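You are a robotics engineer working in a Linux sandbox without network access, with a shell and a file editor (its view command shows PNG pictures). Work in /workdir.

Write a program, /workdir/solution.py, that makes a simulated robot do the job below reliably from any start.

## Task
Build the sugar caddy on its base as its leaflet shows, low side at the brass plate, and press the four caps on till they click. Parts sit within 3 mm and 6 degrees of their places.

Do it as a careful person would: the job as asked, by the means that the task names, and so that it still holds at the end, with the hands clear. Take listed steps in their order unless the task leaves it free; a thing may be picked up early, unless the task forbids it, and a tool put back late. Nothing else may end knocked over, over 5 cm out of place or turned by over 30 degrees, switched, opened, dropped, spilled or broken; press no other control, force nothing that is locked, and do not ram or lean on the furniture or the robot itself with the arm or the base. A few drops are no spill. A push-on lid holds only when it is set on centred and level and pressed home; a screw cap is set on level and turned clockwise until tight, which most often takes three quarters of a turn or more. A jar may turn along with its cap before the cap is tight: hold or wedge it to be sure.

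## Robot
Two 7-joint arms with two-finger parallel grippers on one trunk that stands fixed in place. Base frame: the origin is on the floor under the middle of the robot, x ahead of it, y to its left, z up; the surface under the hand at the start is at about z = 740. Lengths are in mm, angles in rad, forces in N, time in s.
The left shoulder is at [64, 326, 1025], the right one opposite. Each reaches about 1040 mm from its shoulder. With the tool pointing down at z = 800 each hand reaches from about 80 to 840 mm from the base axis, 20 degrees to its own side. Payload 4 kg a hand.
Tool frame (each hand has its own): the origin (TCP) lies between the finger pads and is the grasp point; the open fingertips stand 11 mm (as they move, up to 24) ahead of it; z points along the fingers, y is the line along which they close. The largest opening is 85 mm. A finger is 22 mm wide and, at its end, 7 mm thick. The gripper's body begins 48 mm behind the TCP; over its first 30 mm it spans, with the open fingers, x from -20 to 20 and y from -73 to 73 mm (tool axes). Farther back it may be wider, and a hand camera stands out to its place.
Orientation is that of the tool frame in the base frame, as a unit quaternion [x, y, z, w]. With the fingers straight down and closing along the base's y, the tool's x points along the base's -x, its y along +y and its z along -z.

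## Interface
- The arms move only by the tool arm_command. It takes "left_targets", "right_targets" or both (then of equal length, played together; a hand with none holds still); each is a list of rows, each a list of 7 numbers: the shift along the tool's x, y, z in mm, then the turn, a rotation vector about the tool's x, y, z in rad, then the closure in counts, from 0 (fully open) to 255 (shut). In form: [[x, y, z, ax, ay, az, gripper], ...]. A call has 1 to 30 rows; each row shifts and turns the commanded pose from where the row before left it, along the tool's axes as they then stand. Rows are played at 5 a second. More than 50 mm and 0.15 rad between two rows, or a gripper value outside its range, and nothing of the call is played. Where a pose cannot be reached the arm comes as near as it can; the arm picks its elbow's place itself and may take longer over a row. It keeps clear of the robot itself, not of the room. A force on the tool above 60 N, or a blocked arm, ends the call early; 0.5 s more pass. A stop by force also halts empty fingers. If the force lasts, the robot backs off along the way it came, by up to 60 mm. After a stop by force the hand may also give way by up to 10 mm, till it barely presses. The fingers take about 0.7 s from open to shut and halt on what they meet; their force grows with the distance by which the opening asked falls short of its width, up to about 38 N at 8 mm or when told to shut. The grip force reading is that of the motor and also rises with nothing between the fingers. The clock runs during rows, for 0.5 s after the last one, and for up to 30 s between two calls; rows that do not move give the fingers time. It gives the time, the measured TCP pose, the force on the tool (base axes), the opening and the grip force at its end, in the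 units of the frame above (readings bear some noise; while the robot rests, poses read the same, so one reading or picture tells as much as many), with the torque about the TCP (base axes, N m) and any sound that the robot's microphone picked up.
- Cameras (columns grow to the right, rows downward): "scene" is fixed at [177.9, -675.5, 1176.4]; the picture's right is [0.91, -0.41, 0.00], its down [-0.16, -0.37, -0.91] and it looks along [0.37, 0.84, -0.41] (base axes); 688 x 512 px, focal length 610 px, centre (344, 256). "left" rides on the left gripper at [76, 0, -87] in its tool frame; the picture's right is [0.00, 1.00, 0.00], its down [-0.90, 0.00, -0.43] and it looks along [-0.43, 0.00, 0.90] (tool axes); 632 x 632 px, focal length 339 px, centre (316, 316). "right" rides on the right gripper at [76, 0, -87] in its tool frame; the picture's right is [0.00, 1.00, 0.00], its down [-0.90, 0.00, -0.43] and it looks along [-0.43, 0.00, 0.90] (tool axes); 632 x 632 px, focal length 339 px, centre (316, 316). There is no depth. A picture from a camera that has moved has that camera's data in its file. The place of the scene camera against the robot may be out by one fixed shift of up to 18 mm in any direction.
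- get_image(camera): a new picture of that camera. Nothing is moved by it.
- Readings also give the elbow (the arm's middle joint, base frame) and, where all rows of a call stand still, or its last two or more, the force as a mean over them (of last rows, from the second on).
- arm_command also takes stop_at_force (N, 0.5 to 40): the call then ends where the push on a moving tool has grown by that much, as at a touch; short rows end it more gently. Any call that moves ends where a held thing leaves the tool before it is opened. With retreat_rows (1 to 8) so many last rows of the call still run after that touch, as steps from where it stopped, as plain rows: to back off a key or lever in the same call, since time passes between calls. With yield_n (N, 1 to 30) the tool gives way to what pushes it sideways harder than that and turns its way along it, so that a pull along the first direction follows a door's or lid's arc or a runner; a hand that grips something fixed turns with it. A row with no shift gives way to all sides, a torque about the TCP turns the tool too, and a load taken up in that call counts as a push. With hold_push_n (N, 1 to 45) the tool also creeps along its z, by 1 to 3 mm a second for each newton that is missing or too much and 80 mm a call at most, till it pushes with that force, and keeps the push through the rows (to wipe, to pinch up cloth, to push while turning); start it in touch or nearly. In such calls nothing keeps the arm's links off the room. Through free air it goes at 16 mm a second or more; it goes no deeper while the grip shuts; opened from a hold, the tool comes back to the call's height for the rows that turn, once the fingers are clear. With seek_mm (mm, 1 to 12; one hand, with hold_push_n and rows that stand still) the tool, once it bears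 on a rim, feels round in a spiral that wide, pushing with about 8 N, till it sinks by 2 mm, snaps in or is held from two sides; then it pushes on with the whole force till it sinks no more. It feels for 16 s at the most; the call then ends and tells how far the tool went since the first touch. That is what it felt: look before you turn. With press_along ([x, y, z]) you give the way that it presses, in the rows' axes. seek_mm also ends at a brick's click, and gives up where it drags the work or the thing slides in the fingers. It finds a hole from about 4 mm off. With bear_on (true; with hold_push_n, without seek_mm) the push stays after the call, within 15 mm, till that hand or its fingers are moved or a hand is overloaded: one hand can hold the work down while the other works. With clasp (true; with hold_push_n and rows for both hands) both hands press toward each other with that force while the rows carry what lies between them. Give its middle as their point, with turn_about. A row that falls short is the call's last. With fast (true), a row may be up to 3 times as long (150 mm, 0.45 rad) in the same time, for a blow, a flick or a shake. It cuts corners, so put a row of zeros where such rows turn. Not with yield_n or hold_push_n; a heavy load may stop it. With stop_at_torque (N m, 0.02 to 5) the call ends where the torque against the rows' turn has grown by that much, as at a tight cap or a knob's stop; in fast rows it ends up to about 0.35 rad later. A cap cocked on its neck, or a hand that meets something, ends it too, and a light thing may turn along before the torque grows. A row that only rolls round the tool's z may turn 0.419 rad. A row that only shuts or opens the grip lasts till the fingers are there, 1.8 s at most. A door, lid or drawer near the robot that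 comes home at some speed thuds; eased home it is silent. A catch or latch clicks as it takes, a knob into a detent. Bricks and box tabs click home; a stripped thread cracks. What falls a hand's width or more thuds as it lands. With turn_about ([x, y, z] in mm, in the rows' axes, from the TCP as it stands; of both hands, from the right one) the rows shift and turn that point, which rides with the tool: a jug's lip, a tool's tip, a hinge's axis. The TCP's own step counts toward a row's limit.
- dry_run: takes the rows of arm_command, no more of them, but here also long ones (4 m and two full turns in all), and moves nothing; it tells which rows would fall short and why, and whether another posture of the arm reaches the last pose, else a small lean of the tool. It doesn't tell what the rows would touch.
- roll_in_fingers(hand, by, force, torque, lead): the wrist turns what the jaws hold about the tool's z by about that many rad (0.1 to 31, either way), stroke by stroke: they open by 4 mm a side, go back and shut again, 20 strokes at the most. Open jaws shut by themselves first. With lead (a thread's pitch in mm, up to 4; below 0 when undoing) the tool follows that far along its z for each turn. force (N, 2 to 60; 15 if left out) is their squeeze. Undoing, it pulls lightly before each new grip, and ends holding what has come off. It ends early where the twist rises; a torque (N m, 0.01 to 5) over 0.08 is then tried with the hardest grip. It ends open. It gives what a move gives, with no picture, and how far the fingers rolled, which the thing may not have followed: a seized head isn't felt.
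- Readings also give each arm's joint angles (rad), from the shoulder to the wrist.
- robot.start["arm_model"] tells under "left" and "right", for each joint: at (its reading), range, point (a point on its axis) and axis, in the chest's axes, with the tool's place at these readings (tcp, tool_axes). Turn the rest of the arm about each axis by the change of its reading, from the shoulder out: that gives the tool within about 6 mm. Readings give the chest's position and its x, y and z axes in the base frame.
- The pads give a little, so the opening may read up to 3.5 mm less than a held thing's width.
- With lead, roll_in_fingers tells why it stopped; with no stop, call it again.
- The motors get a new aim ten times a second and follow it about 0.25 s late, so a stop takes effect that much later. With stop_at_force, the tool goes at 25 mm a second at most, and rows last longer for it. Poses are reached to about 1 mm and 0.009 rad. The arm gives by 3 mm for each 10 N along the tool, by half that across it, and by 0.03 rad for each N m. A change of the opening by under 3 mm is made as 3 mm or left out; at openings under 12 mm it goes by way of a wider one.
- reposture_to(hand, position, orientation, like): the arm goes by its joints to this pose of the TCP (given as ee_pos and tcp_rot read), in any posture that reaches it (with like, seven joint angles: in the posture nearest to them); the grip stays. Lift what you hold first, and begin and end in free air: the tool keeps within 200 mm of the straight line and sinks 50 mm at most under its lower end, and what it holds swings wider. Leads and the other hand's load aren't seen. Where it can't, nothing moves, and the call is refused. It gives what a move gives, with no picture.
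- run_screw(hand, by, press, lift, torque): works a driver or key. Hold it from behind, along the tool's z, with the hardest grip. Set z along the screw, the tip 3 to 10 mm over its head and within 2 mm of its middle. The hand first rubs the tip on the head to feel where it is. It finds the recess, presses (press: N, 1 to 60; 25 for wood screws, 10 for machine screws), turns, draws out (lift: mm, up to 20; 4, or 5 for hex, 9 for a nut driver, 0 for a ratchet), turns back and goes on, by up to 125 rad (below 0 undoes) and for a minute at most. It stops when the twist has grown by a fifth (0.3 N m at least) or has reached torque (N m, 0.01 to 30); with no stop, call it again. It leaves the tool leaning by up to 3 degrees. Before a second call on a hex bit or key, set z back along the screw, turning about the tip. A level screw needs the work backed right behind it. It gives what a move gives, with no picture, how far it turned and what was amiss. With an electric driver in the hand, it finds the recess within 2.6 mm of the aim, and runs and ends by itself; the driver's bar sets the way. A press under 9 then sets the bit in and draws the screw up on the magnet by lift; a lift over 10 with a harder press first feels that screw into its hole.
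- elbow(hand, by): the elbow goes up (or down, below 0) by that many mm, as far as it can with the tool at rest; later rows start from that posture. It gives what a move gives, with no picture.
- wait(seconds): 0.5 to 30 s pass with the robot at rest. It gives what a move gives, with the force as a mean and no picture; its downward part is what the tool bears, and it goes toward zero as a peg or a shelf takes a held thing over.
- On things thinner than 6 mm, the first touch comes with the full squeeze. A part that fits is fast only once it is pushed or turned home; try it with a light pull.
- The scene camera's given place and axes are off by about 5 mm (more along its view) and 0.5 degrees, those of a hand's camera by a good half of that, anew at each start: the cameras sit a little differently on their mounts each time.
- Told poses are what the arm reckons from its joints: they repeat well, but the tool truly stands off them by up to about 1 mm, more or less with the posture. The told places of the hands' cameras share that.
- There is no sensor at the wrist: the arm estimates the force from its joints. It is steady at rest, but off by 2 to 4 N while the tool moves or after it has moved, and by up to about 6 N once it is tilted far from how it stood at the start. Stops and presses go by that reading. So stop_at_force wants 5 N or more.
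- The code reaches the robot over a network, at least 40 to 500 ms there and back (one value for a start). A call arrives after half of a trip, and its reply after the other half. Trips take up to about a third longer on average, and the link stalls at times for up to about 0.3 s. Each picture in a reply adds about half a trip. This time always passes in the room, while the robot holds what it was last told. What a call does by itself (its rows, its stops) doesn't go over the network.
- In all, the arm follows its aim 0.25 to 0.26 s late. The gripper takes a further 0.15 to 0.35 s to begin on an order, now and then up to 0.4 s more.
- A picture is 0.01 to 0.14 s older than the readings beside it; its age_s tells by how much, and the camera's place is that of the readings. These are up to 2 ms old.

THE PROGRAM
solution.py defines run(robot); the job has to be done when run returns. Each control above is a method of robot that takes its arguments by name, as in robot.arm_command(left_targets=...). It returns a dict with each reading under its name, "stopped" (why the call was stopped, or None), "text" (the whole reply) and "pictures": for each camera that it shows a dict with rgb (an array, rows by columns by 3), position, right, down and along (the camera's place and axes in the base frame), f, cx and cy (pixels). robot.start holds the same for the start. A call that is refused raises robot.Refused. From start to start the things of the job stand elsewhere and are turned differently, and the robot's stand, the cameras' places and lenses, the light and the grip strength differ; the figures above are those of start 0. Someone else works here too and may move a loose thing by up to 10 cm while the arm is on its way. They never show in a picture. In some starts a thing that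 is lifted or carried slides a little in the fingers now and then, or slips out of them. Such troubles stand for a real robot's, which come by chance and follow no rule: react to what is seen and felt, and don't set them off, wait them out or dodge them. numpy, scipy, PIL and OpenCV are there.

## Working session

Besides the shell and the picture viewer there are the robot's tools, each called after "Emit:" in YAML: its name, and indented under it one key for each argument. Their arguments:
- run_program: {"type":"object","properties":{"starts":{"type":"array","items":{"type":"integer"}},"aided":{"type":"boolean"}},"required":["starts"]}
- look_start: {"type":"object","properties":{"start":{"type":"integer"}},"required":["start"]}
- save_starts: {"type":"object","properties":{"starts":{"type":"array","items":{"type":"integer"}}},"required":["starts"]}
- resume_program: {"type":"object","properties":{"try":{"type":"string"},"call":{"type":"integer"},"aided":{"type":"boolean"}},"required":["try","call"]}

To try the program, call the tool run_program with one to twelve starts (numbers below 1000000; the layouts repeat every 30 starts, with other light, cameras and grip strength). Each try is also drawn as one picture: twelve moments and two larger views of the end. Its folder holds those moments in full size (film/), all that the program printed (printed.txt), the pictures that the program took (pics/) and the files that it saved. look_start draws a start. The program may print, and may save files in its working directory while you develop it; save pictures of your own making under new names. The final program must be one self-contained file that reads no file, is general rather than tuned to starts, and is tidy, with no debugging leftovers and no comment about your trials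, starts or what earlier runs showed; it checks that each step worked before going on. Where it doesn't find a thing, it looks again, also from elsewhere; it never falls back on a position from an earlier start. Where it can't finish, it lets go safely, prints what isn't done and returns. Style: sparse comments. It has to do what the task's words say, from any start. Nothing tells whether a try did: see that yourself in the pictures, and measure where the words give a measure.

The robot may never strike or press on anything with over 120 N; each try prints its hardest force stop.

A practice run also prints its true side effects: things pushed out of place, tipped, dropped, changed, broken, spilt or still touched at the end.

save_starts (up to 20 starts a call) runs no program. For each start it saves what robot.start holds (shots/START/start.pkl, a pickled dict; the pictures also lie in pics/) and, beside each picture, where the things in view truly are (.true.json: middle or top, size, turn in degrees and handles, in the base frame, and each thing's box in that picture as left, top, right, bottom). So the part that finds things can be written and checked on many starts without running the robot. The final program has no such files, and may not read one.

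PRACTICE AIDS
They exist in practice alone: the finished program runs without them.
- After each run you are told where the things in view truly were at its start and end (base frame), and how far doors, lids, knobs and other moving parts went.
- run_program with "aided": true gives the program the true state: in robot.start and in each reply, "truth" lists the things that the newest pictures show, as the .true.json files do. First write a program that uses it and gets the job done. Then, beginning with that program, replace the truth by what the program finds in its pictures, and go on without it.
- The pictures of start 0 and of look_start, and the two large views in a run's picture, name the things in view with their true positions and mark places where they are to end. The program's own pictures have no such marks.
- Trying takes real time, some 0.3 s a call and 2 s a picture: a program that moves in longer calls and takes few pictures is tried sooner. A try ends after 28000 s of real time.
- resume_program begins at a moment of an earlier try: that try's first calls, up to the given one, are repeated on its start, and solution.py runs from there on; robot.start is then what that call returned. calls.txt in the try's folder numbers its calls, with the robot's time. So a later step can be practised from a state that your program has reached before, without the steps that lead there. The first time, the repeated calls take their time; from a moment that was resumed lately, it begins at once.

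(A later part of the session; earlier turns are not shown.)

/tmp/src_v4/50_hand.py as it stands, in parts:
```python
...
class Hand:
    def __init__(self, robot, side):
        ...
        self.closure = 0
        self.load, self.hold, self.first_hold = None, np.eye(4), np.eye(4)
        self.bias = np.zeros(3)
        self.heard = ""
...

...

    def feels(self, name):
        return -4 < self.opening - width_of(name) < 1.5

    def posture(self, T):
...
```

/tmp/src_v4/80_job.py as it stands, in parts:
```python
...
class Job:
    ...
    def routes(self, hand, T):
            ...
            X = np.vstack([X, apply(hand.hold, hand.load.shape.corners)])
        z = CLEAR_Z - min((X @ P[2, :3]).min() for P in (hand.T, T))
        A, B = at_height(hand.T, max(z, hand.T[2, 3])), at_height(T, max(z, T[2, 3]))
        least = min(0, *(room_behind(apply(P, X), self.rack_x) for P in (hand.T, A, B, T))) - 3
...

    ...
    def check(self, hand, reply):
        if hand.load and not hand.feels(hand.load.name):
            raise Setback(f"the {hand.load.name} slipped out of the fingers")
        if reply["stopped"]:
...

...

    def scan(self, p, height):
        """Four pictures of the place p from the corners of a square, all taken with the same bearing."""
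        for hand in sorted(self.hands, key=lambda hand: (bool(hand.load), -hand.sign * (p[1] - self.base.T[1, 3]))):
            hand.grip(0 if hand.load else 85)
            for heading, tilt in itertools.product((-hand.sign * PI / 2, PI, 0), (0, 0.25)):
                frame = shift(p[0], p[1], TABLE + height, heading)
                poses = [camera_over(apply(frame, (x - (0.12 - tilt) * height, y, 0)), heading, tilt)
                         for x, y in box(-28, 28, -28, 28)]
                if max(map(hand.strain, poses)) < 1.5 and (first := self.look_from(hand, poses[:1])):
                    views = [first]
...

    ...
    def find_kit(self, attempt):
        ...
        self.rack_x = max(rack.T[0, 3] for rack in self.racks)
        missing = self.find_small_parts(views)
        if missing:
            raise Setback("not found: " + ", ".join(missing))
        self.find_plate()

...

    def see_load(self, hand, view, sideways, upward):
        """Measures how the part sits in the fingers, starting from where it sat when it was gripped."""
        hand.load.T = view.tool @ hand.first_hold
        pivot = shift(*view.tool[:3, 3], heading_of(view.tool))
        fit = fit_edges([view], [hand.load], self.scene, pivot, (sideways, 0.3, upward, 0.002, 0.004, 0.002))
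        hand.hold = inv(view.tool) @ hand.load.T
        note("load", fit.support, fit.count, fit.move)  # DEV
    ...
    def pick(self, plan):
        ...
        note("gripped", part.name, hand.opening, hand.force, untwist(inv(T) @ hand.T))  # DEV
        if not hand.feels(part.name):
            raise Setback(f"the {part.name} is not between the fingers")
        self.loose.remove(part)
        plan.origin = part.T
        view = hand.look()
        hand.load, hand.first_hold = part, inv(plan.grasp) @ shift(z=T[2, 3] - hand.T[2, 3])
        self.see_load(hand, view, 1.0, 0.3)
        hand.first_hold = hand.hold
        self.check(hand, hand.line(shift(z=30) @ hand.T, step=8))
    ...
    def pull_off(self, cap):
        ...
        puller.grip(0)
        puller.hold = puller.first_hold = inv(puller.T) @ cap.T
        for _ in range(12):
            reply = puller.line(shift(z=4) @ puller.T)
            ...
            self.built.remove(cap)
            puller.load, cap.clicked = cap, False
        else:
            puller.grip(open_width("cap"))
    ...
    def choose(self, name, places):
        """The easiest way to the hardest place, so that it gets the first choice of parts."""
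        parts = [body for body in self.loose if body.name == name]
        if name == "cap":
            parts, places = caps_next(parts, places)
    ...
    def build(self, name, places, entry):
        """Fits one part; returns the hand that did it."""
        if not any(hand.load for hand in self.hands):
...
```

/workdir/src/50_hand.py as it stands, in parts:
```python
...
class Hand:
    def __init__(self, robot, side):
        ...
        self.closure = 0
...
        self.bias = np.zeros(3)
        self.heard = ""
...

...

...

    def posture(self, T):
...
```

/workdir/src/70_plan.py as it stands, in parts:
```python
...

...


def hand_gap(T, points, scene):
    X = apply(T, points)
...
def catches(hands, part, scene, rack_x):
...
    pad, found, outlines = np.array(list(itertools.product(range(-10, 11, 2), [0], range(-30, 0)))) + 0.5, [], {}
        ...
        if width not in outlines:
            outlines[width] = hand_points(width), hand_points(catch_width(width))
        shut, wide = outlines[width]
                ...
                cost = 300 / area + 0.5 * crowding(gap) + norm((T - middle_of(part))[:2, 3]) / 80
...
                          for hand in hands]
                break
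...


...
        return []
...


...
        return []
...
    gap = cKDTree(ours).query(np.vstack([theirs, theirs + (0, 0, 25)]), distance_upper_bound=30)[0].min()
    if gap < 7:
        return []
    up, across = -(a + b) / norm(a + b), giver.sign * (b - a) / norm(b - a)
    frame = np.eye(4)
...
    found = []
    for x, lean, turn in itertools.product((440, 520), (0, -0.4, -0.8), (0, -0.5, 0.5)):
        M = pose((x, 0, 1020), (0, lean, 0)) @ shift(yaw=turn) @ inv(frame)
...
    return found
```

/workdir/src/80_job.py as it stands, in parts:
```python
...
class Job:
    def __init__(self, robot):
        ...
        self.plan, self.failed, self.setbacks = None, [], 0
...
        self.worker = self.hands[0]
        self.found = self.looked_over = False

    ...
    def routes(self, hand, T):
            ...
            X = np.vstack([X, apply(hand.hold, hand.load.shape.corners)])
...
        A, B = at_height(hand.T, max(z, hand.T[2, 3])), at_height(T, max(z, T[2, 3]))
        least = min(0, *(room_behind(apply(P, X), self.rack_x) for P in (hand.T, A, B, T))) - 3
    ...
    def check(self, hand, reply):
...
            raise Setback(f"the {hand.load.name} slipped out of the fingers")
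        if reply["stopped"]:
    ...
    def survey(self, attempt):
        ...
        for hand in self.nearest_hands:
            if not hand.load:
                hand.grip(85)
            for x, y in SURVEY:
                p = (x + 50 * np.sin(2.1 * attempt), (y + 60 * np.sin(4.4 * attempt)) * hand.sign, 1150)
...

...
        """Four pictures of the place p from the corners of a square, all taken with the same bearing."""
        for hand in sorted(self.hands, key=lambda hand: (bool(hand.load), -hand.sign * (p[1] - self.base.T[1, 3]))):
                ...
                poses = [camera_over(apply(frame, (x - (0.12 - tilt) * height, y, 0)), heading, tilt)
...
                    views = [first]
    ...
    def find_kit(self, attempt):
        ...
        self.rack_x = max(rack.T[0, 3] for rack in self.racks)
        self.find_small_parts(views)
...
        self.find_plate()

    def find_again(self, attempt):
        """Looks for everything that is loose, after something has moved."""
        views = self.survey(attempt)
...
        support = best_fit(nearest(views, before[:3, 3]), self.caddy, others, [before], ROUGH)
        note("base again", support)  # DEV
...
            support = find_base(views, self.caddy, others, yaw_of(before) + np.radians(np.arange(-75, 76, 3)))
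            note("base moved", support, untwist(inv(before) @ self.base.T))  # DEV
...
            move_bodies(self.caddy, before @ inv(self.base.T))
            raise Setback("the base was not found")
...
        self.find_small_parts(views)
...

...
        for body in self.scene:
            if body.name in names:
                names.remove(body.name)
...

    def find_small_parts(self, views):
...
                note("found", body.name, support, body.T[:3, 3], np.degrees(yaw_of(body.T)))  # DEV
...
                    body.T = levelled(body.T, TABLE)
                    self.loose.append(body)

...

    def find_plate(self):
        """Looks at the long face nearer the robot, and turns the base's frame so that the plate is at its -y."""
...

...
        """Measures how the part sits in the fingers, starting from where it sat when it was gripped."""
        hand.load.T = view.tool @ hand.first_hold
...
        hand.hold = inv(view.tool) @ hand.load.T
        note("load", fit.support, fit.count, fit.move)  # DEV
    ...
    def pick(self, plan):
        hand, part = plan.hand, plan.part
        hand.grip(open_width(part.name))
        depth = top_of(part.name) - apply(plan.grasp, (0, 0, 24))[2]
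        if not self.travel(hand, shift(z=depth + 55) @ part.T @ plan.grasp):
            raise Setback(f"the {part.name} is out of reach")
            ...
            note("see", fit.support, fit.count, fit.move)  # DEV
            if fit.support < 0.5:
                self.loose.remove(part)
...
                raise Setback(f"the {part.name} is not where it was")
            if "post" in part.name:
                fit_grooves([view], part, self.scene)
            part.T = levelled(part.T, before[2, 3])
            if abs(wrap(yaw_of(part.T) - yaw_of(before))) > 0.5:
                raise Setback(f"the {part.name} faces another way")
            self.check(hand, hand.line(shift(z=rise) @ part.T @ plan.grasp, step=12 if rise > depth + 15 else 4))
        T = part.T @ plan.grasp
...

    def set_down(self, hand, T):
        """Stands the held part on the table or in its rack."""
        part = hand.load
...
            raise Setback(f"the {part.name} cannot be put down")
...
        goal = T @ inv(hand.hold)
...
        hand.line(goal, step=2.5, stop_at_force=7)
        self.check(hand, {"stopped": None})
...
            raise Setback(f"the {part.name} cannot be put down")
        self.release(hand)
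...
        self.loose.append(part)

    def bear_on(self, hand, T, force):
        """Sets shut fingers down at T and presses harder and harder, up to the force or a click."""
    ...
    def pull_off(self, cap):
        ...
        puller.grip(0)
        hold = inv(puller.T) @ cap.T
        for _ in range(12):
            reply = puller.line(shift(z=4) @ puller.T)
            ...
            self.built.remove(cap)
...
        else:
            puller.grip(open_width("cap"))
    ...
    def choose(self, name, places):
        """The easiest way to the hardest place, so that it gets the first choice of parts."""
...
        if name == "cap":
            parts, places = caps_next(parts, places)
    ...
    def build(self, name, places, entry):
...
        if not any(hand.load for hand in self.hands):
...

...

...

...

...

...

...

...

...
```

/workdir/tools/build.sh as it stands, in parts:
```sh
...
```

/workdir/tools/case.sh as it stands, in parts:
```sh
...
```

```bash
cd /workdir; python3 - <<'EOF'
def sub(p, pairs):
    s=open(p).read()
    for a,b in pairs:
        assert s.count(a)==1,(p,a,s.count(a)); s=s.replace(a,b)
    open(p,'w').write(s)
def cut(p,a,b,new):
    s=open(p).read(); i=s.index(a); j=s.index(b,i); open(p,'w').write(s[:i]+new+s[j:])

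sub('/workdir/src/50_hand.py',[
('''        self.load, self.hold, self.first_hold = None, np.eye(4), np.eye(4)
''','''        self.load, self.width, self.hold, self.first_hold = None, 0.0, np.eye(4), np.eye(4)
'''),
('''    def feels(self, name):
        return -4 < self.opening - width_of(name) < 1.5
''','''    def feels(self, width):
        return -4 < self.opening - width < 1 + 0.06 * width

    def take(self, part, hold, width):
        self.load, self.width, self.hold, self.first_hold = part, width, hold, hold
        part.T = self.T @ hold
'''),
])

cut('/workdir/src/70_plan.py','class Catch:','def hand_gap','''def catch_width(width):
    return min(width + 10, 85)


''')
sub('/workdir/src/70_plan.py',[
('''    """All ways to grip the part as it lies, the easiest first."""''','''    """All ways to grip the part as it lies: cost, hand, grasp and width, the easiest first."""'''),
('hand_points(min(width + 10, 85))','hand_points(catch_width(width))'),
('''                found += [Catch(cost + max(hand.strain(shift(z=z) @ T) for z in (0, 140)), hand, grasp, width)
                          for hand in hands]''','''                found += [(cost + max(hand.strain(shift(z=z) @ T) for z in (0, 140)), hand, grasp, width)
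                          for hand in hands]'''),
('''    return sorted((catch for catch in found if catch.cost < 14), key=lambda catch: catch.cost)''','''    return sorted((catch for catch in found if catch[0] < 14), key=lambda catch: catch[0])'''),
])
s=open('/workdir/src/70_plan.py').read()
s=s[:s.index('def stands(')]+'''def stands(hand, grasp, width, spots, scene, rack_x):
    """Upright poses on the spots for a part in this grasp, each with its cost."""
    points = hand_points(catch_width(width))
    drop = max(0, 2 - apply(grasp, points)[:, 2].min())
    if drop > 35 or grasp[2, 2] > -0.4:
        return []
    poses = sorted((shift(*p, TABLE, k * PI / 6) for p in spots for k in range(12)), key=lambda T: hand.strain(T @ grasp))
    return [(hand.strain(T @ grasp) + drop / 2 + pose_cost(T @ grasp, points, scene, rack_x), T) for T in poses[:14]]


def meetings(giver, held, width, taker, grasp, name):
    """Poses in mid-air at which a part can pass from one hand's grasp to the other's, each with its cost."""
    a, b = held[:3, 2], grasp[:3, 2]
    if not -0.8 < a @ b < 0.6:
        return []
    ours, theirs = apply(held, hand_points(catch_width(width))[::2]), apply(grasp, hand_points(open_width(name))[::2])
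    gap = cKDTree(ours).query(np.vstack([theirs, theirs + (0, 0, 25)]), distance_upper_bound=30)[0].min()
    if gap < 7:
        return []
    up, across = -(a + b) / norm(a + b), giver.sign * (b - a) / norm(b - a)
    frame = np.eye(4)
    frame[:3] = np.c_[np.cross(across, up), across, up, (held + grasp)[:3, 3] / 2]
    found = []
    for x, lean, turn in itertools.product((440, 520), (0, -0.4, -0.8), (0, -0.5, 0.5)):
        M = pose((x, 0, 1020), (0, lean, 0)) @ shift(yaw=turn) @ inv(frame)
        found.append((giver.strain(M @ held) + taker.strain(M @ grasp) + crowding(gap / 2) + abs(lean) + abs(turn), M))
    return found
'''
open('/workdir/src/70_plan.py','w').write(s)

J='/workdir/src/80_job.py'
sub(J,[
('''        self.worker = self.hands[0]
''','''        self.missed, self.lost_at = [], np.array([400.0, 0.0])
        self.worker = self.hands[0]
'''),
('''        z = CLEAR_Z - min((X @ P[2, :3]).min() for P in (hand.T, T))
''','''        z = CLEAR_Z - min((X @ P[2, :3]).min() for P in [hand.T] + between(hand.T, T, step=999))
'''),
('''        if hand.load and not hand.feels(hand.load.name):
            raise Setback(f"the {hand.load.name} slipped''','''        if hand.load and not hand.feels(hand.width):
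            raise Setback(f"the {hand.load.name} slipped'''),
('''    def scan(self, p, height):
        """Four pictures of the place p from the corners of a square, all taken with the same bearing."""''','''    def scan(self, p, height, spread):
        """Four pictures of the place p from the corners of a square, all taken with the same bearing."""'''),
('''            hand.grip(0 if hand.load else 85)
            for heading, tilt in''','''            if not hand.load:
                hand.grip(85)
            for heading, tilt in'''),
('''for x, y in box(-28, 28, -28, 28)]''','''for x, y in box(-spread, spread, -spread, spread)]'''),
('''                if max(map(hand.strain, poses)) < 1.5 and (first := self.look_from(hand, poses[:1])):''','''                room = min(room_behind(apply(T, hand_points(85)), self.rack_x) for T in poses)
                if max(map(hand.strain, poses)) < 1.5 and room > -10 and (first := self.look_from(hand, poses[:1])):'''),
('''        if not hand.feels(part.name):
            raise Setback(f"the {part.name} is not between the fingers")
        self.loose.remove(part)
        plan.origin = part.T
        view = hand.look()
        hand.load, hand.first_hold = part, inv(plan.grasp) @ shift(z=T[2, 3] - hand.T[2, 3])
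        self.see_load(hand, view, 1.0, 0.3)
''','''        self.loose.remove(part)
        if not hand.feels(width_of(part.name)):
            raise Setback(f"the {part.name} is not between the fingers")
        view = hand.look()
        hand.take(part, inv(plan.grasp) @ shift(z=T[2, 3] - hand.T[2, 3]), width_of(part.name))
        self.see_load(hand, view, 1.0, 0.3)
'''),
('''            if fit.support < 0.5:
                raise Setback(f"the {part.name} is not where it was")
            if "post" in part.name:
                fit_grooves([view], part, self.scene)
                if abs(wrap(yaw_of(part.T) - yaw_of(before))) > 0.5:
                    raise Setback(f"the {part.name} faces another way")
            part.T = levelled(part.T, before[2, 3])
''','''            if fit.support < 0.5:
                self.loose.remove(part)
                self.lost_at = before[:2, 3]
                raise Setback(f"the {part.name} is not where it was")
            if "post" in part.name:
                fit_grooves([view], part, self.scene)
            part.T = levelled(part.T, before[2, 3])
            if abs(wrap(yaw_of(part.T) - yaw_of(before))) > 0.5:
                raise Setback(f"the {part.name} faces another way")
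'''),
('''    def see_load(self, hand, view, sideways, upward):''','''    def see_load(self, hand, view, sideways, upward, tipping=0.004):'''),
('''        pivot = shift(*view.tool[:3, 3], heading_of(view.tool))
        fit = fit_edges([view], [hand.load], self.scene, pivot, (sideways, 0.3, upward, 0.002, 0.004, 0.002))
''','''        pivot = hand.load.T @ shift(*inv(hand.first_hold)[:3, 3], heading_of(inv(hand.first_hold)))
        fit = fit_edges([view], [hand.load], self.scene, pivot, (sideways, 0.3, upward, 0.002, tipping, 0.002))
'''),
('''        puller.hold = puller.first_hold = inv(puller.T) @ cap.T
''','''        hold = inv(puller.T) @ cap.T
'''),
('''            puller.load, cap.clicked = cap, False
''','''            puller.take(cap, hold, width_of("cap"))
            cap.clicked = False
'''),
('''        parts = [body for body in self.loose if body.name == name]
        if name == "cap":''','''        parts = [body for body in self.loose if body.name == name and not body.fallen]
        if name == "cap":'''),
('"""Fits one part; returns the hand that did it."""','"""Fits one part."""'),
('''        hand.grip(open_width(part.name))
        hand.line(shift(z=45) @ hand.T, step=10)
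''','''        hand.grip(open_width(part.name))
        hand.line(shift(z=45) @ hand.T, step=10)
'''),
])
cut(J,'    def find_again','    def find_plate','''    def find_again(self, attempt):
        """Looks for everything that is loose, after something has moved."""
        views = self.survey(attempt)
        before, others = self.base.T, self.racks + [body for body in self.loose if width_of(body.name) == THICK]
        support = best_fit(nearest(views, before[:3, 3]), self.caddy, others, [before], ROUGH)
        note("base again", support)  # DEV
        if support < 0.6:
            support = find_base(views, self.caddy, others, yaw_of(before) + np.radians(np.arange(-75, 76, 3)))
            note("base moved", support, untwist(inv(before) @ self.base.T))  # DEV
        if support < 0.5:
            move_bodies(self.caddy, before @ inv(self.base.T))
            raise Setback("the base was not found")
        for body in [body for body in self.loose if width_of(body.name) > THICK]:
            near, probe = nearest(views, body.T[:3, 3]), Body(body.name, body.shape, body.T)
            if near and fit_freely(near, probe, [b for b in self.scene if b is not body], 0.7).support < 0.65:
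                note("gone", body.name, body.T[:3, 3])  # DEV
                self.loose.remove(body)
        self.find_small_parts(views)
        self.search()

    def missing(self):
        names = [name for name, places, _ in STEPS for _ in places]
        for body in self.scene:
            if body.name in names:
                names.remove(body.name)
        return names

    def find_small_parts(self, views):
        """Finds the posts and caps that stand on the table."""
        for find, kind in ((find_posts, "post"), (find_caps, "cap")):
            wanted = sum(kind in name for name in self.missing())
            for support, body in find(views, self.scene, wanted) if wanted else ():
                note("found", body.name, support, body.T[:3, 3], np.degrees(yaw_of(body.T)))  # DEV
                free = gaps(apply(body.T, [(0, 0, 10)]), self.scene, 10)[0] > 8
                if body.name in self.missing() and support > 0.6 and free:
                    body.T = levelled(body.T, TABLE)
                    self.loose.append(body)

    def search(self):
        """Goes over the table for fallen parts, till none is missing that the present step needs."""
        tiles = itertools.product((max(self.rack_x - 230, 330), self.rack_x - 40), range(-480, 641, 160))
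        tiles = [self.lost_at] + sorted(tiles, key=lambda p: norm((p - self.lost_at) * (1.5, 1)))
        while due := [name for name, _, _ in self.open_steps()[:1] if name in self.missing()]:
            if not tiles:
                raise Setback(f"a {due[0]} was not found")
            views = self.scan(tiles.pop(0), 300, 28)
            cloud = edge_cloud(views, self.scene, self.rack_x)
            note("tile", len(views), len(cloud))  # DEV
            for name in sorted(self.missing(), key=lambda name: -np.prod(SHAPES[name].high)) if views else ():
                poses = guess_fallen(views, cloud[gaps(cloud, self.loose, 4) > 3], name, self.scene)
                if poses:
                    self.examine(name, poses)

    def examine(self, name, poses):
        """Looks closely at what may be a fallen part, and takes note of how it lies."""
        p = middle_of(Body(name, SHAPES[name], poses[0]))[:3, 3]
        views = self.scan(p, 270, 65) or self.scan(p, 300, 28)
        support, body = settle_fallen(views, name, poses, self.scene) if views else (0, None)
        note("fallen", name, support, body and middle_of(body)[:3, 3], body and np.degrees(np.arccos(body.T[2, 2])))  # DEV
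        if support < 0.72:
            return
        body.T = shift(z=max(0, TABLE - lowest(body))) @ body.T
        corners, floor = apply(body.T, body.shape.corners), RACK_FLOOR if width_of(name) == THICK else TABLE
        for place in (T @ twin for kind, places, _ in self.open_steps()[:1] if kind == name
                      for T in places for twin in twins(name)):
            if norm(apply(self.base.T @ place, body.shape.corners) - corners).max() < 3.5:
                body.T, body.place = self.base.T @ place, place
                return self.built.append(body)
        body.fallen = norm(apply(levelled(body.T, floor), body.shape.corners) - corners).max() > 4
        if not body.fallen:
            body.T = levelled(body.T, floor)
        self.loose.append(body)

''')
sub(J,[('''        missing = self.find_small_parts(views)
        if missing:
            raise Setback("not found: " + ", ".join(missing))
''','''        self.find_small_parts(views)
        if self.missing():
            raise Setback("not found: " + ", ".join(self.missing()))
''')])
cut(J,'    def set_down','    def bear_on','''    def set_down(self, hand, T):
        """Stands the held part on the table or in its rack."""
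        part = hand.load
        if not self.travel(hand, shift(z=40) @ T @ inv(hand.hold)):
            raise Setback(f"the {part.name} cannot be put down")
        if width_of(part.name) == THICK:
            view, rack = hand.look(), min(self.racks, key=lambda body: norm(body.T[:3, 3] - T[:3, 3]))
            probe = Body("rack", rack.shape, rack.T)
            fit_edges([view], [probe], [b for b in self.scene if b is not rack], T, (1, 1, 0.5, 0.001, 0.001, 0.005))
            self.see_load(hand, view, 0.5, 4)
            T = levelled(probe.T @ inv(rack.T) @ T, RACK_FLOOR)
            hand.line(shift(z=20) @ T @ inv(hand.hold), step=5)
        goal = T @ inv(hand.hold)
        goal = shift(z=max(-4, TABLE + 1.5 - apply(goal, hand_points(hand.opening))[:, 2].min())) @ goal
        hand.line(goal, step=2.5, stop_at_force=7)
        self.check(hand, {"stopped": None})
        note("set down", part.T[:3, 3] - T[:3, 3], hand.force)  # DEV
        if hand.T[2, 3] > goal[2, 3] + (10 if width_of(part.name) == THICK else 18):
            raise Setback(f"the {part.name} cannot be put down")
        self.release(hand)
        part.T, part.fallen = T, False
        self.loose.append(part)

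''')
cut(J,'    def put_aside','    def advance','''    # ------------------------------------------------------------ fallen parts

    def ways_on(self, part, hand, grasp, width):
        """Ways to get a gripped part upright: cost, pose, and the plan of the hand that takes it over, if any."""
        scene, taker, ways = [body for body in self.scene if body is not part], self.hands[hand is self.hands[0]], []
        if width_of(part.name) > THICK:
            plans = [Plan(3 + cost, taker, part, G, None) for G, cost in grasps(part.name) if abs(tilt_of(G)) < 0.1]
            spots = free_spots(scene, self.rack_x)
            ways = [(cost, T, None) for cost, T in stands(hand, grasp, width, spots, scene, self.rack_x)]
        elif part.fallen:
            plans = [plan for plan in self.plans([part], self.open_steps()[0][1], self.base.T) if plan.hand is taker][:12]
        else:
            rack = self.racks[part.name in RACKS[1]]
            slots = [rack.T @ shift(y=k * RACK_PITCH, yaw=yaw) for k in range(4) for yaw in (0, PI)]
            ways = [(hand.strain(T @ grasp) + pose_cost(T @ grasp, hand_points(18), scene, self.rack_x), T, None)
                    for T in slots if gaps(apply(T, [(0, 0, 20)]), self.loose, 20)[0] > 15]
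        for plan in plans if part.fallen else ():
            ways += [(plan.cost + cost, M, plan) for cost, M in meetings(hand, grasp, width, taker, plan.grasp, part.name)]
        return sorted(ways, key=lambda way: way[0] + self.misses(way[1] @ grasp))

    def misses(self, T):
        """What it costs that the hand has been to about this pose in vain."""
        return 3 * sum(abs(untwist(inv(T) @ other) / np.repeat((15, 0.4), 3)).max() < 1 for other in self.missed)

    def catch(self, part):
        """Grips a fallen part in the way from which it is easiest to go on, and lifts it."""
        self.loose.remove(part)
        self.lost_at, ranked = middle_of(part)[:2, 3], []
        for cost, hand, grasp, width in catches(self.hands, part, self.scene, self.rack_x)[:120]:
            if len(ranked) > 2 and cost + 1 > sorted(way[0] for way in ranked)[1]:
                break
            ranked += [(cost + way[0] + self.misses(part.T @ grasp), hand, grasp, width)
                       for way in self.ways_on(part, hand, grasp, width)[:1]]
        for cost, hand, grasp, width in sorted(ranked, key=lambda way: way[0])[:10]:
            hand.grip(catch_width(width))
            if self.travel(hand, part.T @ grasp @ shift(z=-45)):
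                break
        else:
            raise Setback(f"the fallen {part.name} cannot be gripped")
        note("===== catch", part.name, hand.side, cost, width, grasp[:3, 3], np.degrees(np.arccos(-(part.T @ grasp)[2, 2])))  # DEV
        self.missed.append(part.T @ grasp)
        fit = fit_edges([hand.look()], [part], self.scene, shift(*middle_of(part)[:3, 3]), (1.5, 1.5, 0.3, 0.002, 0.002, 0.02))
        note("see", fit.support, fit.count, fit.move)  # DEV
        if fit.support < 0.5:
            raise Setback(f"the fallen {part.name} is not where it was")
        T = part.T @ grasp
        hand.line(T @ shift(z=-35), step=4)
        hand.line(T, step=4, stop_at_force=9)
        if norm((hand.T - T)[:3, 3]) > 4:
            raise Setback(f"the fingers do not get round the fallen {part.name}")
        hand.grip(0)
        note("gripped", part.name, hand.opening, hand.force, untwist(inv(T) @ hand.T))  # DEV
        if not hand.feels(width):
            raise Setback(f"the fallen {part.name} is not between the fingers")
        hand.take(part, inv(hand.T) @ part.T, width)
        self.check(hand, hand.line(shift(z=40) @ hand.T, step=6, stop_at_force=20))

    def hand_over(self, giver, T, plan):
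        """Holds the part out at T, for the other hand to take it from above."""
        part, taker = giver.load, plan.hand
        taker.grip(open_width(part.name))
        above = T @ shift(z=70) @ plan.grasp
        if not (self.travel(giver, T @ inv(giver.hold)) and self.drive(taker, shift(0, 110 * taker.sign, 30) @ above)):
            raise Setback("the hands cannot meet")
        views = []
        for rise in (70, 42):
            self.check(taker, taker.line(part.T @ shift(z=rise) @ plan.grasp, step=10, stop_at_force=12))
            views.append(taker.look())
            fit = fit_edges(views, [part], self.scene, giver.T, (2.5, 1, 3, 0.02, 0.04, 0.02))
            giver.hold = inv(giver.T) @ part.T
            note("offered", fit.support, fit.count, fit.move)  # DEV
        if fit.support < 0.45:
            raise Setback(f"the {part.name} is not seen in the other hand")
        taker.line(part.T @ shift(z=34) @ plan.grasp, step=4)
        self.check(taker, taker.line(part.T @ plan.grasp, step=4, stop_at_force=10))
        taker.grip(0)
        note("taken", taker.opening, taker.force, untwist(inv(part.T @ plan.grasp) @ taker.T))  # DEV
        if not taker.feels(width_of(part.name)):
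            taker.grip(open_width(part.name))
            taker.line(above, step=10)
            raise Setback(f"the {part.name} was not handed over")
        giver.load, part.fallen = None, False
        taker.take(part, inv(plan.grasp), width_of(part.name))
        giver.grip(catch_width(giver.width))
        giver.line(giver.T @ shift(z=-90), step=12)
        self.check(taker, taker.play([taker.T]))
        self.see_load(taker, taker.look(), 1.5, 1.5, 0.02)
        taker.first_hold = taker.hold
        self.plan = None if plan.place is None else plan

    def put_aside(self, hand):
        """Stands the held part somewhere free or, if it was picked up askew, lets the other hand take it."""
        ways = self.ways_on(hand.load, hand, inv(hand.hold), hand.width)
        if not ways:
            raise Setback(f"the {hand.load.name} cannot be put down")
        cost, T, plan = ways[0]
        note("aside", cost, T[:3, 3], plan is not None)  # DEV
        self.missed.append(T @ inv(hand.hold))
        if plan:
            self.hand_over(hand, T, plan)
        else:
            self.set_down(hand, T)

    def in_the_way(self, part):
        """Whether a fallen part is needed now, or is a small one that lies on the base."""
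        on_base = (abs(apply(inv(self.base.T), middle_of(part)[:3, 3])[:2]) < (155, 115)).all()
        return part.name == self.open_steps()[0][0] or on_base and width_of(part.name) > THICK

    # ------------------------------------------------------------ keeping at it

''')
sub(J,[('''        holding = [hand for hand in self.hands if hand.load]
''','''        holding = [hand for hand in self.hands if hand.load]
        fallen = [part for part in self.loose if part.fallen and self.in_the_way(part)]
'''),
('''        elif caps:
            self.finish_cap''','''        elif fallen and not holding:
            self.catch(fallen[0])
        elif caps:
            self.finish_cap''')])
cut(J,'    def back_off','    def work','''    def back_off(self):
        """After a setback: lifts the hands clear, and gives up a plan that has failed twice."""
        for hand in sorted(self.hands, key=lambda hand: bool(hand.load)):
            if hand.load and not hand.feels(hand.width):
                hand.load, self.lost_at = None, hand.T[:2, 3]
            if not hand.load and hand not in self.parked:
                hand.grip(min(hand.opening + 10, 85))
                if hand.T[2, 2] > -0.85:
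                    hand.line(hand.T @ shift(z=-45), step=10)
            if hand.T[2, 3] < CLEAR_Z + 100:
                hand.line(at_height(hand.T, CLEAR_Z + 100), step=10)
        if self.plan:
            self.failed.append(self.plan)
            if not self.plan.hand.load or self.failed.count(self.plan) > 1:
                self.plan = None

''')
EOF
grep -n "origin" src/*.py; tools/case.sh 025_start6 48 /dev/null 0 >/dev/null; cat > /tmp/h3.py <<'EOF'
def _hook(job):
    name, o, stop = _CASE
    lost = min([b for b in job.loose if b.name == name], key=lambda b: norm(b.T[:2, 3] - o))
    job.loose.remove(lost); job.parked = [job.hands[1]]; job.lost_at = job.hands[0].T[:2, 3]
    job.found = True
    globals()["STEPS_END"] = stop
    raise Setback("resumed")
_open = Job.open_steps
def _adv(self, _a=Job.advance):
    if sum(b.checked for b in self.built) >= _CASE[2]: return False
    return _a(self)
Job.advance = _adv
EOF
tools/case.sh 025_start6 48 /tmp/h3.py '("tall post",(419,-193),4)'
```

```text
src/70_plan.py:74:        self.origin = part.T
src/70_plan.py:79:                and norm(self.origin[:3, 3] - other.origin[:3, 3]) < 10)
2048 solution.py
```

Emit:
resume_program:
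  try: "025_start6"
  call: 197
  aided: true

```text
start 6: the program ran to its end; ended at 396 s after 97 calls; force stops 0; side effects: none; picture: runs/030_start6/film.png
truly, at the start (base frame, mm): caddy base middle [505.0, -12.0, 750.0], turned -91.0 degrees; short post middle [497.0, -210.0, 776.0], turned 7.0 degrees; short post middle [288.0, 211.0, 776.0], turned -127.0 degrees; tall post middle [309.0, 74.0, 792.0], turned 157.0 degrees; tall post middle [418.0, -193.0, 792.0], turned 140.0 degrees; low front board middle [455.0, 312.0, 775.0], turned 0.0 degrees; tall back board middle [455.0, 216.0, 791.0], turned 0.0 degrees; long divider middle [455.0, 264.0, 777.0], turned 0.0 degrees; long divider middle [455.0, 168.0, 777.0], turned 0.0 degrees; sloped end board middle [510.0, -268.0, 790.0], turned 0.0 degrees; sloped end board middle [510.0, -364.0, 790.0], turned 0.0 degrees; sloped divider middle [510.0, -316.0, 791.0], turned 0.0 degrees; sloped divider middle [510.0, -412.0, 791.0], turned 0.0 degrees; brass post cap middle [291.0, -187.0, 747.0], turned -24.0 degrees; brass post cap middle [272.0, -253.0, 747.0], turned -153.0 degrees; brass post cap middle [364.0, -250.0, 747.0], turned -86.0 degrees
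truly, at the end (base frame, mm): caddy base middle [505.0, -13.0, 750.0], turned -91.0 degrees; short post middle [424.0, -128.0, 784.0], turned -1.0 degrees; short post middle [429.0, 107.0, 784.0], turned -92.0 degrees; tall post middle [580.0, -132.0, 800.0], turned 89.0 degrees; tall post middle [586.0, 103.0, 800.0], turned 179.0 degrees; low front board middle [455.0, 312.0, 775.0], turned 0.0 degrees; tall back board middle [455.0, 216.0, 791.0], turned 0.0 degrees; long divider middle [455.0, 264.0, 777.0], turned 0.0 degrees; long divider middle [455.0, 168.0, 777.0], turned 0.0 degrees; sloped end board middle [510.0, -268.0, 790.0], turned 0.0 degrees; sloped end board middle [510.0, -364.0, 790.0], turned 0.0 degrees; sloped divider middle [510.0, -316.0, 791.0], turned 0.0 degrees; sloped divider middle [510.0, -412.0, 791.0], turned 0.0 degrees; brass post cap middle [291.0, -187.0, 747.0], turned -24.0 degrees; brass post cap middle [272.0, -253.0, 747.0], turned -153.0 degrees; brass post cap middle [364.0, -250.0, 747.0], turned -86.0 degrees
Setback: resumed
```

```bash
cd /workdir; cut -c1-170 runs/030_start6/log.txt | head -40; tools/case.sh 025_start8 16 /tmp/h3.py '("short post",(498,22),1)'
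```

```text
p-1 c0 SETBACK resumed
p-1 c1 EVENT 263.60 thud None 38.00 39.90 [585.30 102.10 989.30] [332.30 -541.20 1060.00]
p5 c23 base again 0.86
p5 c23 found tall post 0.60 [585.82 102.03 739.92] 178.50
p5 c23 found short post 0.42 [684.56 276.01 740.40] 117.07
p9 c35 tile 4 92
p13 c45 tile 4 379
p17 c55 ends 1.00/0.86 0.89/0.76 0.69/0.56 0.82/0.68 0.68/0.68 0.60/0.60 0.75/0.75 0.82/0.82
p17 c55 fallen tall post 0.86 [586.40 100.31 801.50] 5.76
p17 c58 ===== catch tall post left 0.63 28.00 [-0.00 -1.85 74.39] 9.25
p18 c59 see 0.97 179 [-0.12 -1.08 -0.43 | -0.7 0.5 -7.5]
p18 c62 gripped tall post 27.90 [-0.60 0.80 0.20] [0.25 -0.35 -0.12 | -7.8 -5.0 -3.2]
p18 c63 aside 0.00 [338.00 -6.00 740.00] False
p18 c66 set down [-0.75 0.25 -0.87] [1.10 0.60 6.20]
p18 c68 ===== tall post left 0 [338.00 -6.00 740.00] [-118.00 78.00 -12.00] -0.00
p19 c72 see 0.93 238 [-0.35 -1.39 -0.80 | 0.7 -0.9 -16.3]
p20 c74 see 0.94 228 [-0.03 0.29 -1.06 | 0.6 -0.3 -0.5]
p20 c77 gripped tall post 27.90 [-0.40 0.90 0.10] [-0.49 -0.06 0.26 | -4.0 0.0 -2.6]
p21 c78 load 0.97 148 [-1.23 -0.25 -0.46 | -1.4 -0.8 0.3]
p22 c84 true-believed [-0.29 1.07 0.04] tilt 1 believed 0.3
p22 c84 caddy 0.92 1631 [-0.34 0.65 -0.12 | 2.4 1.2 -3.9]
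p22 c84 load 0.96 148 [0.26 0.07 -0.49 | -1.6 -0.5 0.3]
p23 c87 true-believed [-0.05 1.64 -0.78] tilt 1 believed 0.3
p23 c87 caddy 0.91 616 [-0.10 -0.23 -0.95 | -1.1 -0.8 0.6]
p23 c87 load 0.91 148 [0.65 0.05 -1.26 | -1.5 1.7 0.1]
p24 c89 true-believed [0.39 1.80 -2.33] tilt 0 believed 0.1
p24 c89 caddy 0.91 423 [0.03 -0.16 -0.22 | -0.4 -0.1 0.4]
p24 c89 load 0.94 147 [0.49 0.04 -0.75 | -1.7 2.4 0.1]
p24 c89 align [-0.08 0.17 -0.32 | 0.3 0.9 0.5]
p24 c90 down -0.18 [0.00 0.00 0.50] None
p25 c95 caddy 0.91 2088 [0.26 0.82 -0.45 | -0.1 2.4 -1.9]
p25 c95 placed tall post 0.00 0.87 501 [-0.13 -0.15 -0.82 | 2.6 -0.1 -0.5]
p25 c97 cpu 13.00
2048 solution.py
```

Emit:
resume_program:
  try: "025_start8"
  call: 66
  aided: true

```text
start 8: the program ran to its end; ended at 228 s after 98 calls; force stops 0; side effects: caddy post0 is still touched; picture: runs/031_start8/film.png
truly, at the start (base frame, mm): caddy base middle [493.0, 74.0, 750.0], turned -83.0 degrees; short post middle [277.0, 140.0, 776.0], turned 157.0 degrees; short post middle [265.0, -126.0, 776.0], turned -130.0 degrees; tall post middle [337.0, -29.0, 792.0], turned -152.0 degrees; tall post middle [287.0, 309.0, 792.0], turned 155.0 degrees; low front board middle [455.0, 462.0, 775.0], turned 0.0 degrees; tall back board middle [455.0, 366.0, 791.0], turned 0.0 degrees; long divider middle [455.0, 414.0, 777.0], turned 0.0 degrees; long divider middle [455.0, 318.0, 777.0], turned 0.0 degrees; sloped end board middle [510.0, -118.0, 790.0], turned 0.0 degrees; sloped end board middle [510.0, -214.0, 790.0], turned 0.0 degrees; sloped divider middle [510.0, -166.0, 791.0], turned 0.0 degrees; sloped divider middle [510.0, -262.0, 791.0], turned 0.0 degrees; brass post cap middle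 [328.0, -330.0, 747.0], turned -90.0 degrees; brass post cap middle [360.0, -186.0, 747.0], turned -120.0 degrees; brass post cap middle [319.0, -125.0, 747.0], turned -11.0 degrees
truly, at the end (base frame, mm): caddy base middle [493.0, 74.0, 750.0], turned -83.0 degrees; short post middle [329.0, -540.0, 1065.0], turned 146.0 degrees; short post middle [402.0, 183.0, 784.0], turned -83.0 degrees; tall post middle [337.0, -29.0, 792.0], turned -152.0 degrees; tall post middle [287.0, 309.0, 792.0], turned 155.0 degrees; low front board middle [455.0, 462.0, 775.0], turned 0.0 degrees; tall back board middle [455.0, 366.0, 791.0], turned 0.0 degrees; long divider middle [455.0, 414.0, 777.0], turned 0.0 degrees; long divider middle [455.0, 318.0, 777.0], turned 0.0 degrees; sloped end board middle [510.0, -118.0, 790.0], turned 0.0 degrees; sloped end board middle [510.0, -214.0, 790.0], turned 0.0 degrees; sloped divider middle [510.0, -166.0, 791.0], turned 0.0 degrees; sloped divider middle [510.0, -262.0, 791.0], turned 0.0 degrees; brass post cap middle [267.0, -201.0, 747.0], turned 46.0 degrees; brass post cap middle [328.0, -330.0, 747.0], turned -90.0 degrees; brass post cap middle [360.0, -186.0, 747.0], turned -120.0 degrees
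Setback: resumed
Setback: the place of the short post is out of reach
~~~~~~~~^^
  File "solution.py", line 1976, in work
    self.find_again(self.setbacks)
    ~~~~~~~~~~~~~~~^^^^^^^^^^^^^^^
  File "solution.py", line 1421, in find_again
    self.search()
    ~~~~~~~~~~~^^
  File "solution.py", line 1452, in search
    poses = guess_fallen(views, cloud[gaps(cloud, self.loose, 4) > 3], name, self.scene)
  File "solution.py", line 962, in guess_fallen
    for T in register(SHAPES[name], cloud):
             ~~~~~~~~^^^^^^^^^^^^^^^^^^^^^
  File "solution.py", line 922, in register
    frames, looks = pair_frames(*model[rng.integers(len(model), size=(2, 120000))])
                                       ~~~~~~~~~~~~^^^^^^^^^^^^^^^^^^^^^^^^^^^^^^
  File "numpy/random/_generator.pyx", line 677, in numpy.random._generator.Generator.integers
  File "numpy/random/_bounded_integers.pyx", line 1334, in numpy.random._bounded_integers._rand_int64
ValueError: high <= 0
```

```bash
cd /workdir; cut -c1-190 runs/031_start8/log.txt | grep -v "true-bel\|caddy\| load " | head -50; sed -n '195,198p' runs/025_start6/calls.txt | cut -c1-200;  head -3 runs/030_start6/calls.txt | cut -c1-200; sed -n '196,199p' runs/030_start6/calls.txt | cut -c1-200; sed -n '196,199p' runs/026_start6/calls.txt | cut -c1-200
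```

```text
p-1 c0 SETBACK resumed
p5 c24 base again 0.76
p5 c24 gone short post [276.21 140.68 740.00]
p5 c24 gone tall post [336.48 -29.08 740.00]
p5 c24 gone cap [359.59 -187.16 740.00]
p5 c24 gone cap [267.62 -201.89 740.00]
p5 c24 gone cap [319.29 -125.85 740.00]
p5 c24 found short post 0.63 [281.33 142.18 738.35] 156.64
p5 c24 found tall post 0.61 [336.11 -24.75 738.86] -150.94
p5 c24 found tall post 0.56 [400.07 184.72 740.81] -94.42
p5 c24 found tall post 0.43 [692.28 493.96 740.45] -20.53
p5 c24 found cap 0.70 [268.37 -196.77 740.02] 0.00
p5 c24 found cap 0.69 [359.65 -183.15 739.89] -0.00
p5 c24 found cap 0.64 [320.12 -122.22 739.99] -0.00
p9 c36 tile 4 260
p13 c46 ends 1.07/0.91 1.01/0.85 0.94/0.79 1.04/0.88 0.87/0.87 0.89/0.89 0.86/0.86 0.85/0.85
p13 c46 fallen short post 0.91 [276.74 140.98 776.38] 0.35
p13 c46 ===== short post right 0.94 [281.33 142.18 740.00] [-118.00 -78.00 -12.00] -0.00
p14 c52 see 0.90 91 [3.60 2.50 -0.06 | -0.2 0.2 29.1]
p15 c54 see 0.64 122 [1.68 -0.15 -0.20 | 0.5 0.2 -8.4]
p15 c57 gripped short post 27.90 [1.80 1.10 1.60] [-0.01 -0.39 0.38 | -1.5 2.4 -4.1]
p17 c66 SETBACK the place of the short post is out of reach
p23 c88 base again 0.70
p23 c88 gone cap [328.55 -330.39 740.00]
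p23 c88 gone cap [359.65 -183.15 740.00]
p23 c88 gone short post [276.95 141.04 740.00]
p23 c88 found short post 0.54 [397.54 195.72 741.50] 91.80
p23 c88 found cap 0.77 [327.99 -326.27 740.16] 0.00
p23 c88 found cap 0.58 [359.08 -185.08 740.12] -0.00
p27 c98 tile 4 133
p27 c98 cpu 12.36
195 259.2 s arm_command
196 259.3 s dry_run
197 261.6 s arm_command
198 263.1 s arm_command
1 1.0 s arm_command
2 1.1 s dry_run
3 7.4 s arm_command
196 259.3 s dry_run
197 262.2 s arm_command
198 263.6 s arm_command
199 265.4 s arm_command
196 259.3 s dry_run
197 261.6 s arm_command
198 263.1 s arm_command
199 263.2 s dry_run
```

```bash
cd /workdir; sed -i "s/for v in V\[:n+1\] if v\['side'\]==s/for v in V if v['side']==s/" tools/resume.py; grep -n "^p1[5-7] " runs/031_start8/log.txt | cut -c1-200; sed -n '64,68p;124,134p' runs/031_start8/calls.txt; python3 - <<'EOF'
exec(open('/workdir/tools/dev.py').read())
d,V,L=runlog('031_start8')
for n in (15,16,17): print(n,V[n]['side'],V[n]['tool'][:3,3],heading_of(V[n]['tool']),tilt_of(V[n]['tool']),V[n]['load'] and V[n]['load'][1][:3,3])
EOF
```

```text
20:p15 c54 see 0.64 122 [1.68 -0.15 -0.20 | 0.5 0.2 -8.4]
21:p15 c57 gripped short post 27.90 [1.80 1.10 1.60] [-0.01 -0.39 0.38 | -1.5 2.4 -4.1]
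22:p16 c58 load 0.47 104 [-3.14 0.06 -0.17 | 0.4 -0.5 -0.1]
23:p17 c64 true-believed [0.07 -0.15 0.15] tilt 0 believed 0.2
24:p17 c64 caddy 0.92 372 [4.10 0.90 -3.95 | 0.9 0.2 -4.5]
25:p17 c64 load 0.53 105 [0.14 0.04 4.50 | 0.4 -2.5 -0.0]
26:p17 c66 SETBACK the place of the short post is out of reach
64 98.0 s get_image
65 98.3 s dry_run
66 101.4 s arm_command
67 102.8 s arm_command
68 107.0 s arm_command
124 178.9 s get_image
125 180.4 s arm_command
126 180.5 s dry_run
127 185.0 s arm_command
128 185.1 s dry_run
129 187.3 s arm_command
130 187.3 s get_image
131 187.6 s dry_run
132 190.0 s arm_command
133 193.4 s arm_command
134 193.4 s dry_run
15 right [276.435 139.691 848.121] 2.7416815478810244 0.0010356018113600778 None
16 right [275.366 142.586 801.839] 2.7334717989037607 0.000798780938142209 None
17 right [497.472  18.908 978.922] -1.4590229247566657 -0.002901751683269814 [497.117  21.82  916.9  ]
```

```bash
cd /workdir; cat > /tmp/h4.py <<'EOF'
_SCANS = []
def _dump(job, name, views, p):
    _SCANS.append(dict(name=name, views=[v.n for v in views], scene=[(b.name, b.T.copy()) for b in job.scene], p=p, rack_x=job.rack_x))
    pickle.dump(_SCANS, open("scans.pkl", "wb"))
def _hook(job):
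    hand = job.hands[0]
    for p, roll, z in _CASE:
        try:
            caps = [b for b in job.loose if b.name == "cap"]
            job.plan = plan = [q for q in job.plans(caps, STEPS[-1][1], job.base.T) if q.hand is hand][0]; job.pick(plan)
            assert job.travel(hand, tool_pose((p[0], p[1], 1000), -PI / 2))
            T = tool_pose((p[0], p[1], 1000), -PI / 2, roll)
            job.check(hand, hand.line(T)); job.check(hand, hand.line(at_height(T, z), stop_at_force=10))
            note("pose", hand.T[:3, 3], hand.T[:3, 2])
            hand.load = None; job.plan = None; hand.grip(60); hand.read(job.robot.wait(seconds=3))
            hand.line(at_height(T, 1000)); hand.line(tool_pose((p[0], p[1], 1000), -PI / 2))
            views = job.scan(np.array(p), 300, 28); _dump(job, "cap", views, p)
            views = job.scan(np.array(p), 270, 65); _dump(job, "cap", views, p)
            note("TRUTH", str([(t["centre"], t["tilt"]) for t in _TRUTH[0] if "cap" in t["name"]]))
        except (Setback, AssertionError) as e:
            note("FAILED", e); job.back_off()
    raise SystemError("done")
EOF
tools/case.sh 025_start11 121 /tmp/h4.py '[((300,400),1.9,880),((420,-30),1.6,1000),((330,-150),1.3,880),((330,330),1.6,860)]'
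```

```text
2048 solution.py
```

Emit:
resume_program:
  try: "025_start11"
  call: 441
  aided: true

```text
start 11: the program ran to its end; ended at 768 s after 49 calls; force stops 0; side effects: none; picture: runs/032_start11/film.png
truly, at the start (base frame, mm): caddy base middle [429.0, 118.0, 750.0], turned 75.0 degrees; short post middle [243.0, 29.0, 776.0], turned -102.0 degrees; short post middle [226.0, -263.0, 776.0], turned 67.0 degrees; tall post middle [265.0, 207.0, 792.0], turned -171.0 degrees; tall post middle [230.0, 133.0, 792.0], turned 59.0 degrees; low front board middle [405.0, 462.0, 775.0], turned 0.0 degrees; tall back board middle [405.0, 366.0, 791.0], turned 0.0 degrees; long divider middle [405.0, 414.0, 777.0], turned 0.0 degrees; long divider middle [405.0, 318.0, 777.0], turned 0.0 degrees; sloped end board middle [460.0, -118.0, 790.0], turned 0.0 degrees; sloped end board middle [460.0, -214.0, 790.0], turned 0.0 degrees; sloped divider middle [460.0, -166.0, 791.0], turned 0.0 degrees; sloped divider middle [460.0, -262.0, 791.0], turned 0.0 degrees; brass post cap middle [215.0, -170.0, 747.0], turned -81.0 degrees; brass post cap middle [291.0, -320.0, 747.0], turned -127.0 degrees; brass post cap middle [283.0, -111.0, 747.0], turned -32.0 degrees
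truly, at the end (base frame, mm): caddy base middle [426.0, 113.0, 750.0], turned 79.0 degrees; short post middle [480.0, -17.0, 784.0], turned 80.0 degrees; short post middle [524.0, 214.0, 784.0], turned 170.0 degrees; tall post middle [327.0, 12.0, 800.0], turned -10.0 degrees; tall post middle [370.0, 244.0, 800.0], turned -101.0 degrees; low front board middle [502.0, 99.0, 783.0], turned 79.0 degrees; tall back board middle [349.0, 128.0, 799.0], turned 80.0 degrees; long divider middle [400.0, 413.0, 777.0], turned 0.0 degrees; long divider middle [405.0, 318.0, 777.0], turned 0.0 degrees; sloped end board middle [448.0, 229.0, 798.0], turned 169.0 degrees; sloped end board middle [403.0, -3.0, 798.0], turned 169.0 degrees; sloped divider middle [418.0, 76.0, 799.0], turned 169.0 degrees; sloped divider middle [432.0, 152.0, 799.0], turned 169.0 degrees; brass post cap middle [275.0, 553.0, 747.0], turned 129.0 degrees; brass post cap middle [291.0, -320.0, 747.0], turned -127.0 degrees; brass post cap middle [283.0, -111.0, 747.0], turned -32.0 degrees
Traceback (most recent call last):
  File "solution.py", line 2043, in run
    _run(_Proxy(robot))
    ~~~~^^^^^^^^^^^^^^^
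  File "solution.py", line 1992, in run
    if not job.work():
           ~~~~~~~~^^
  File "solution.py", line 1974, in work
    self.find_kit(self.setbacks)
    ~~~~~~~~~~~~~^^^^^^^^^^^^^^^
  File "solution.py", line 2063, in _resumed
    _hook(self)
    ~~~~~^^^^^^
  File "solution.py", line 2093, in _hook
    raise SystemError("done")
SystemError: done
```

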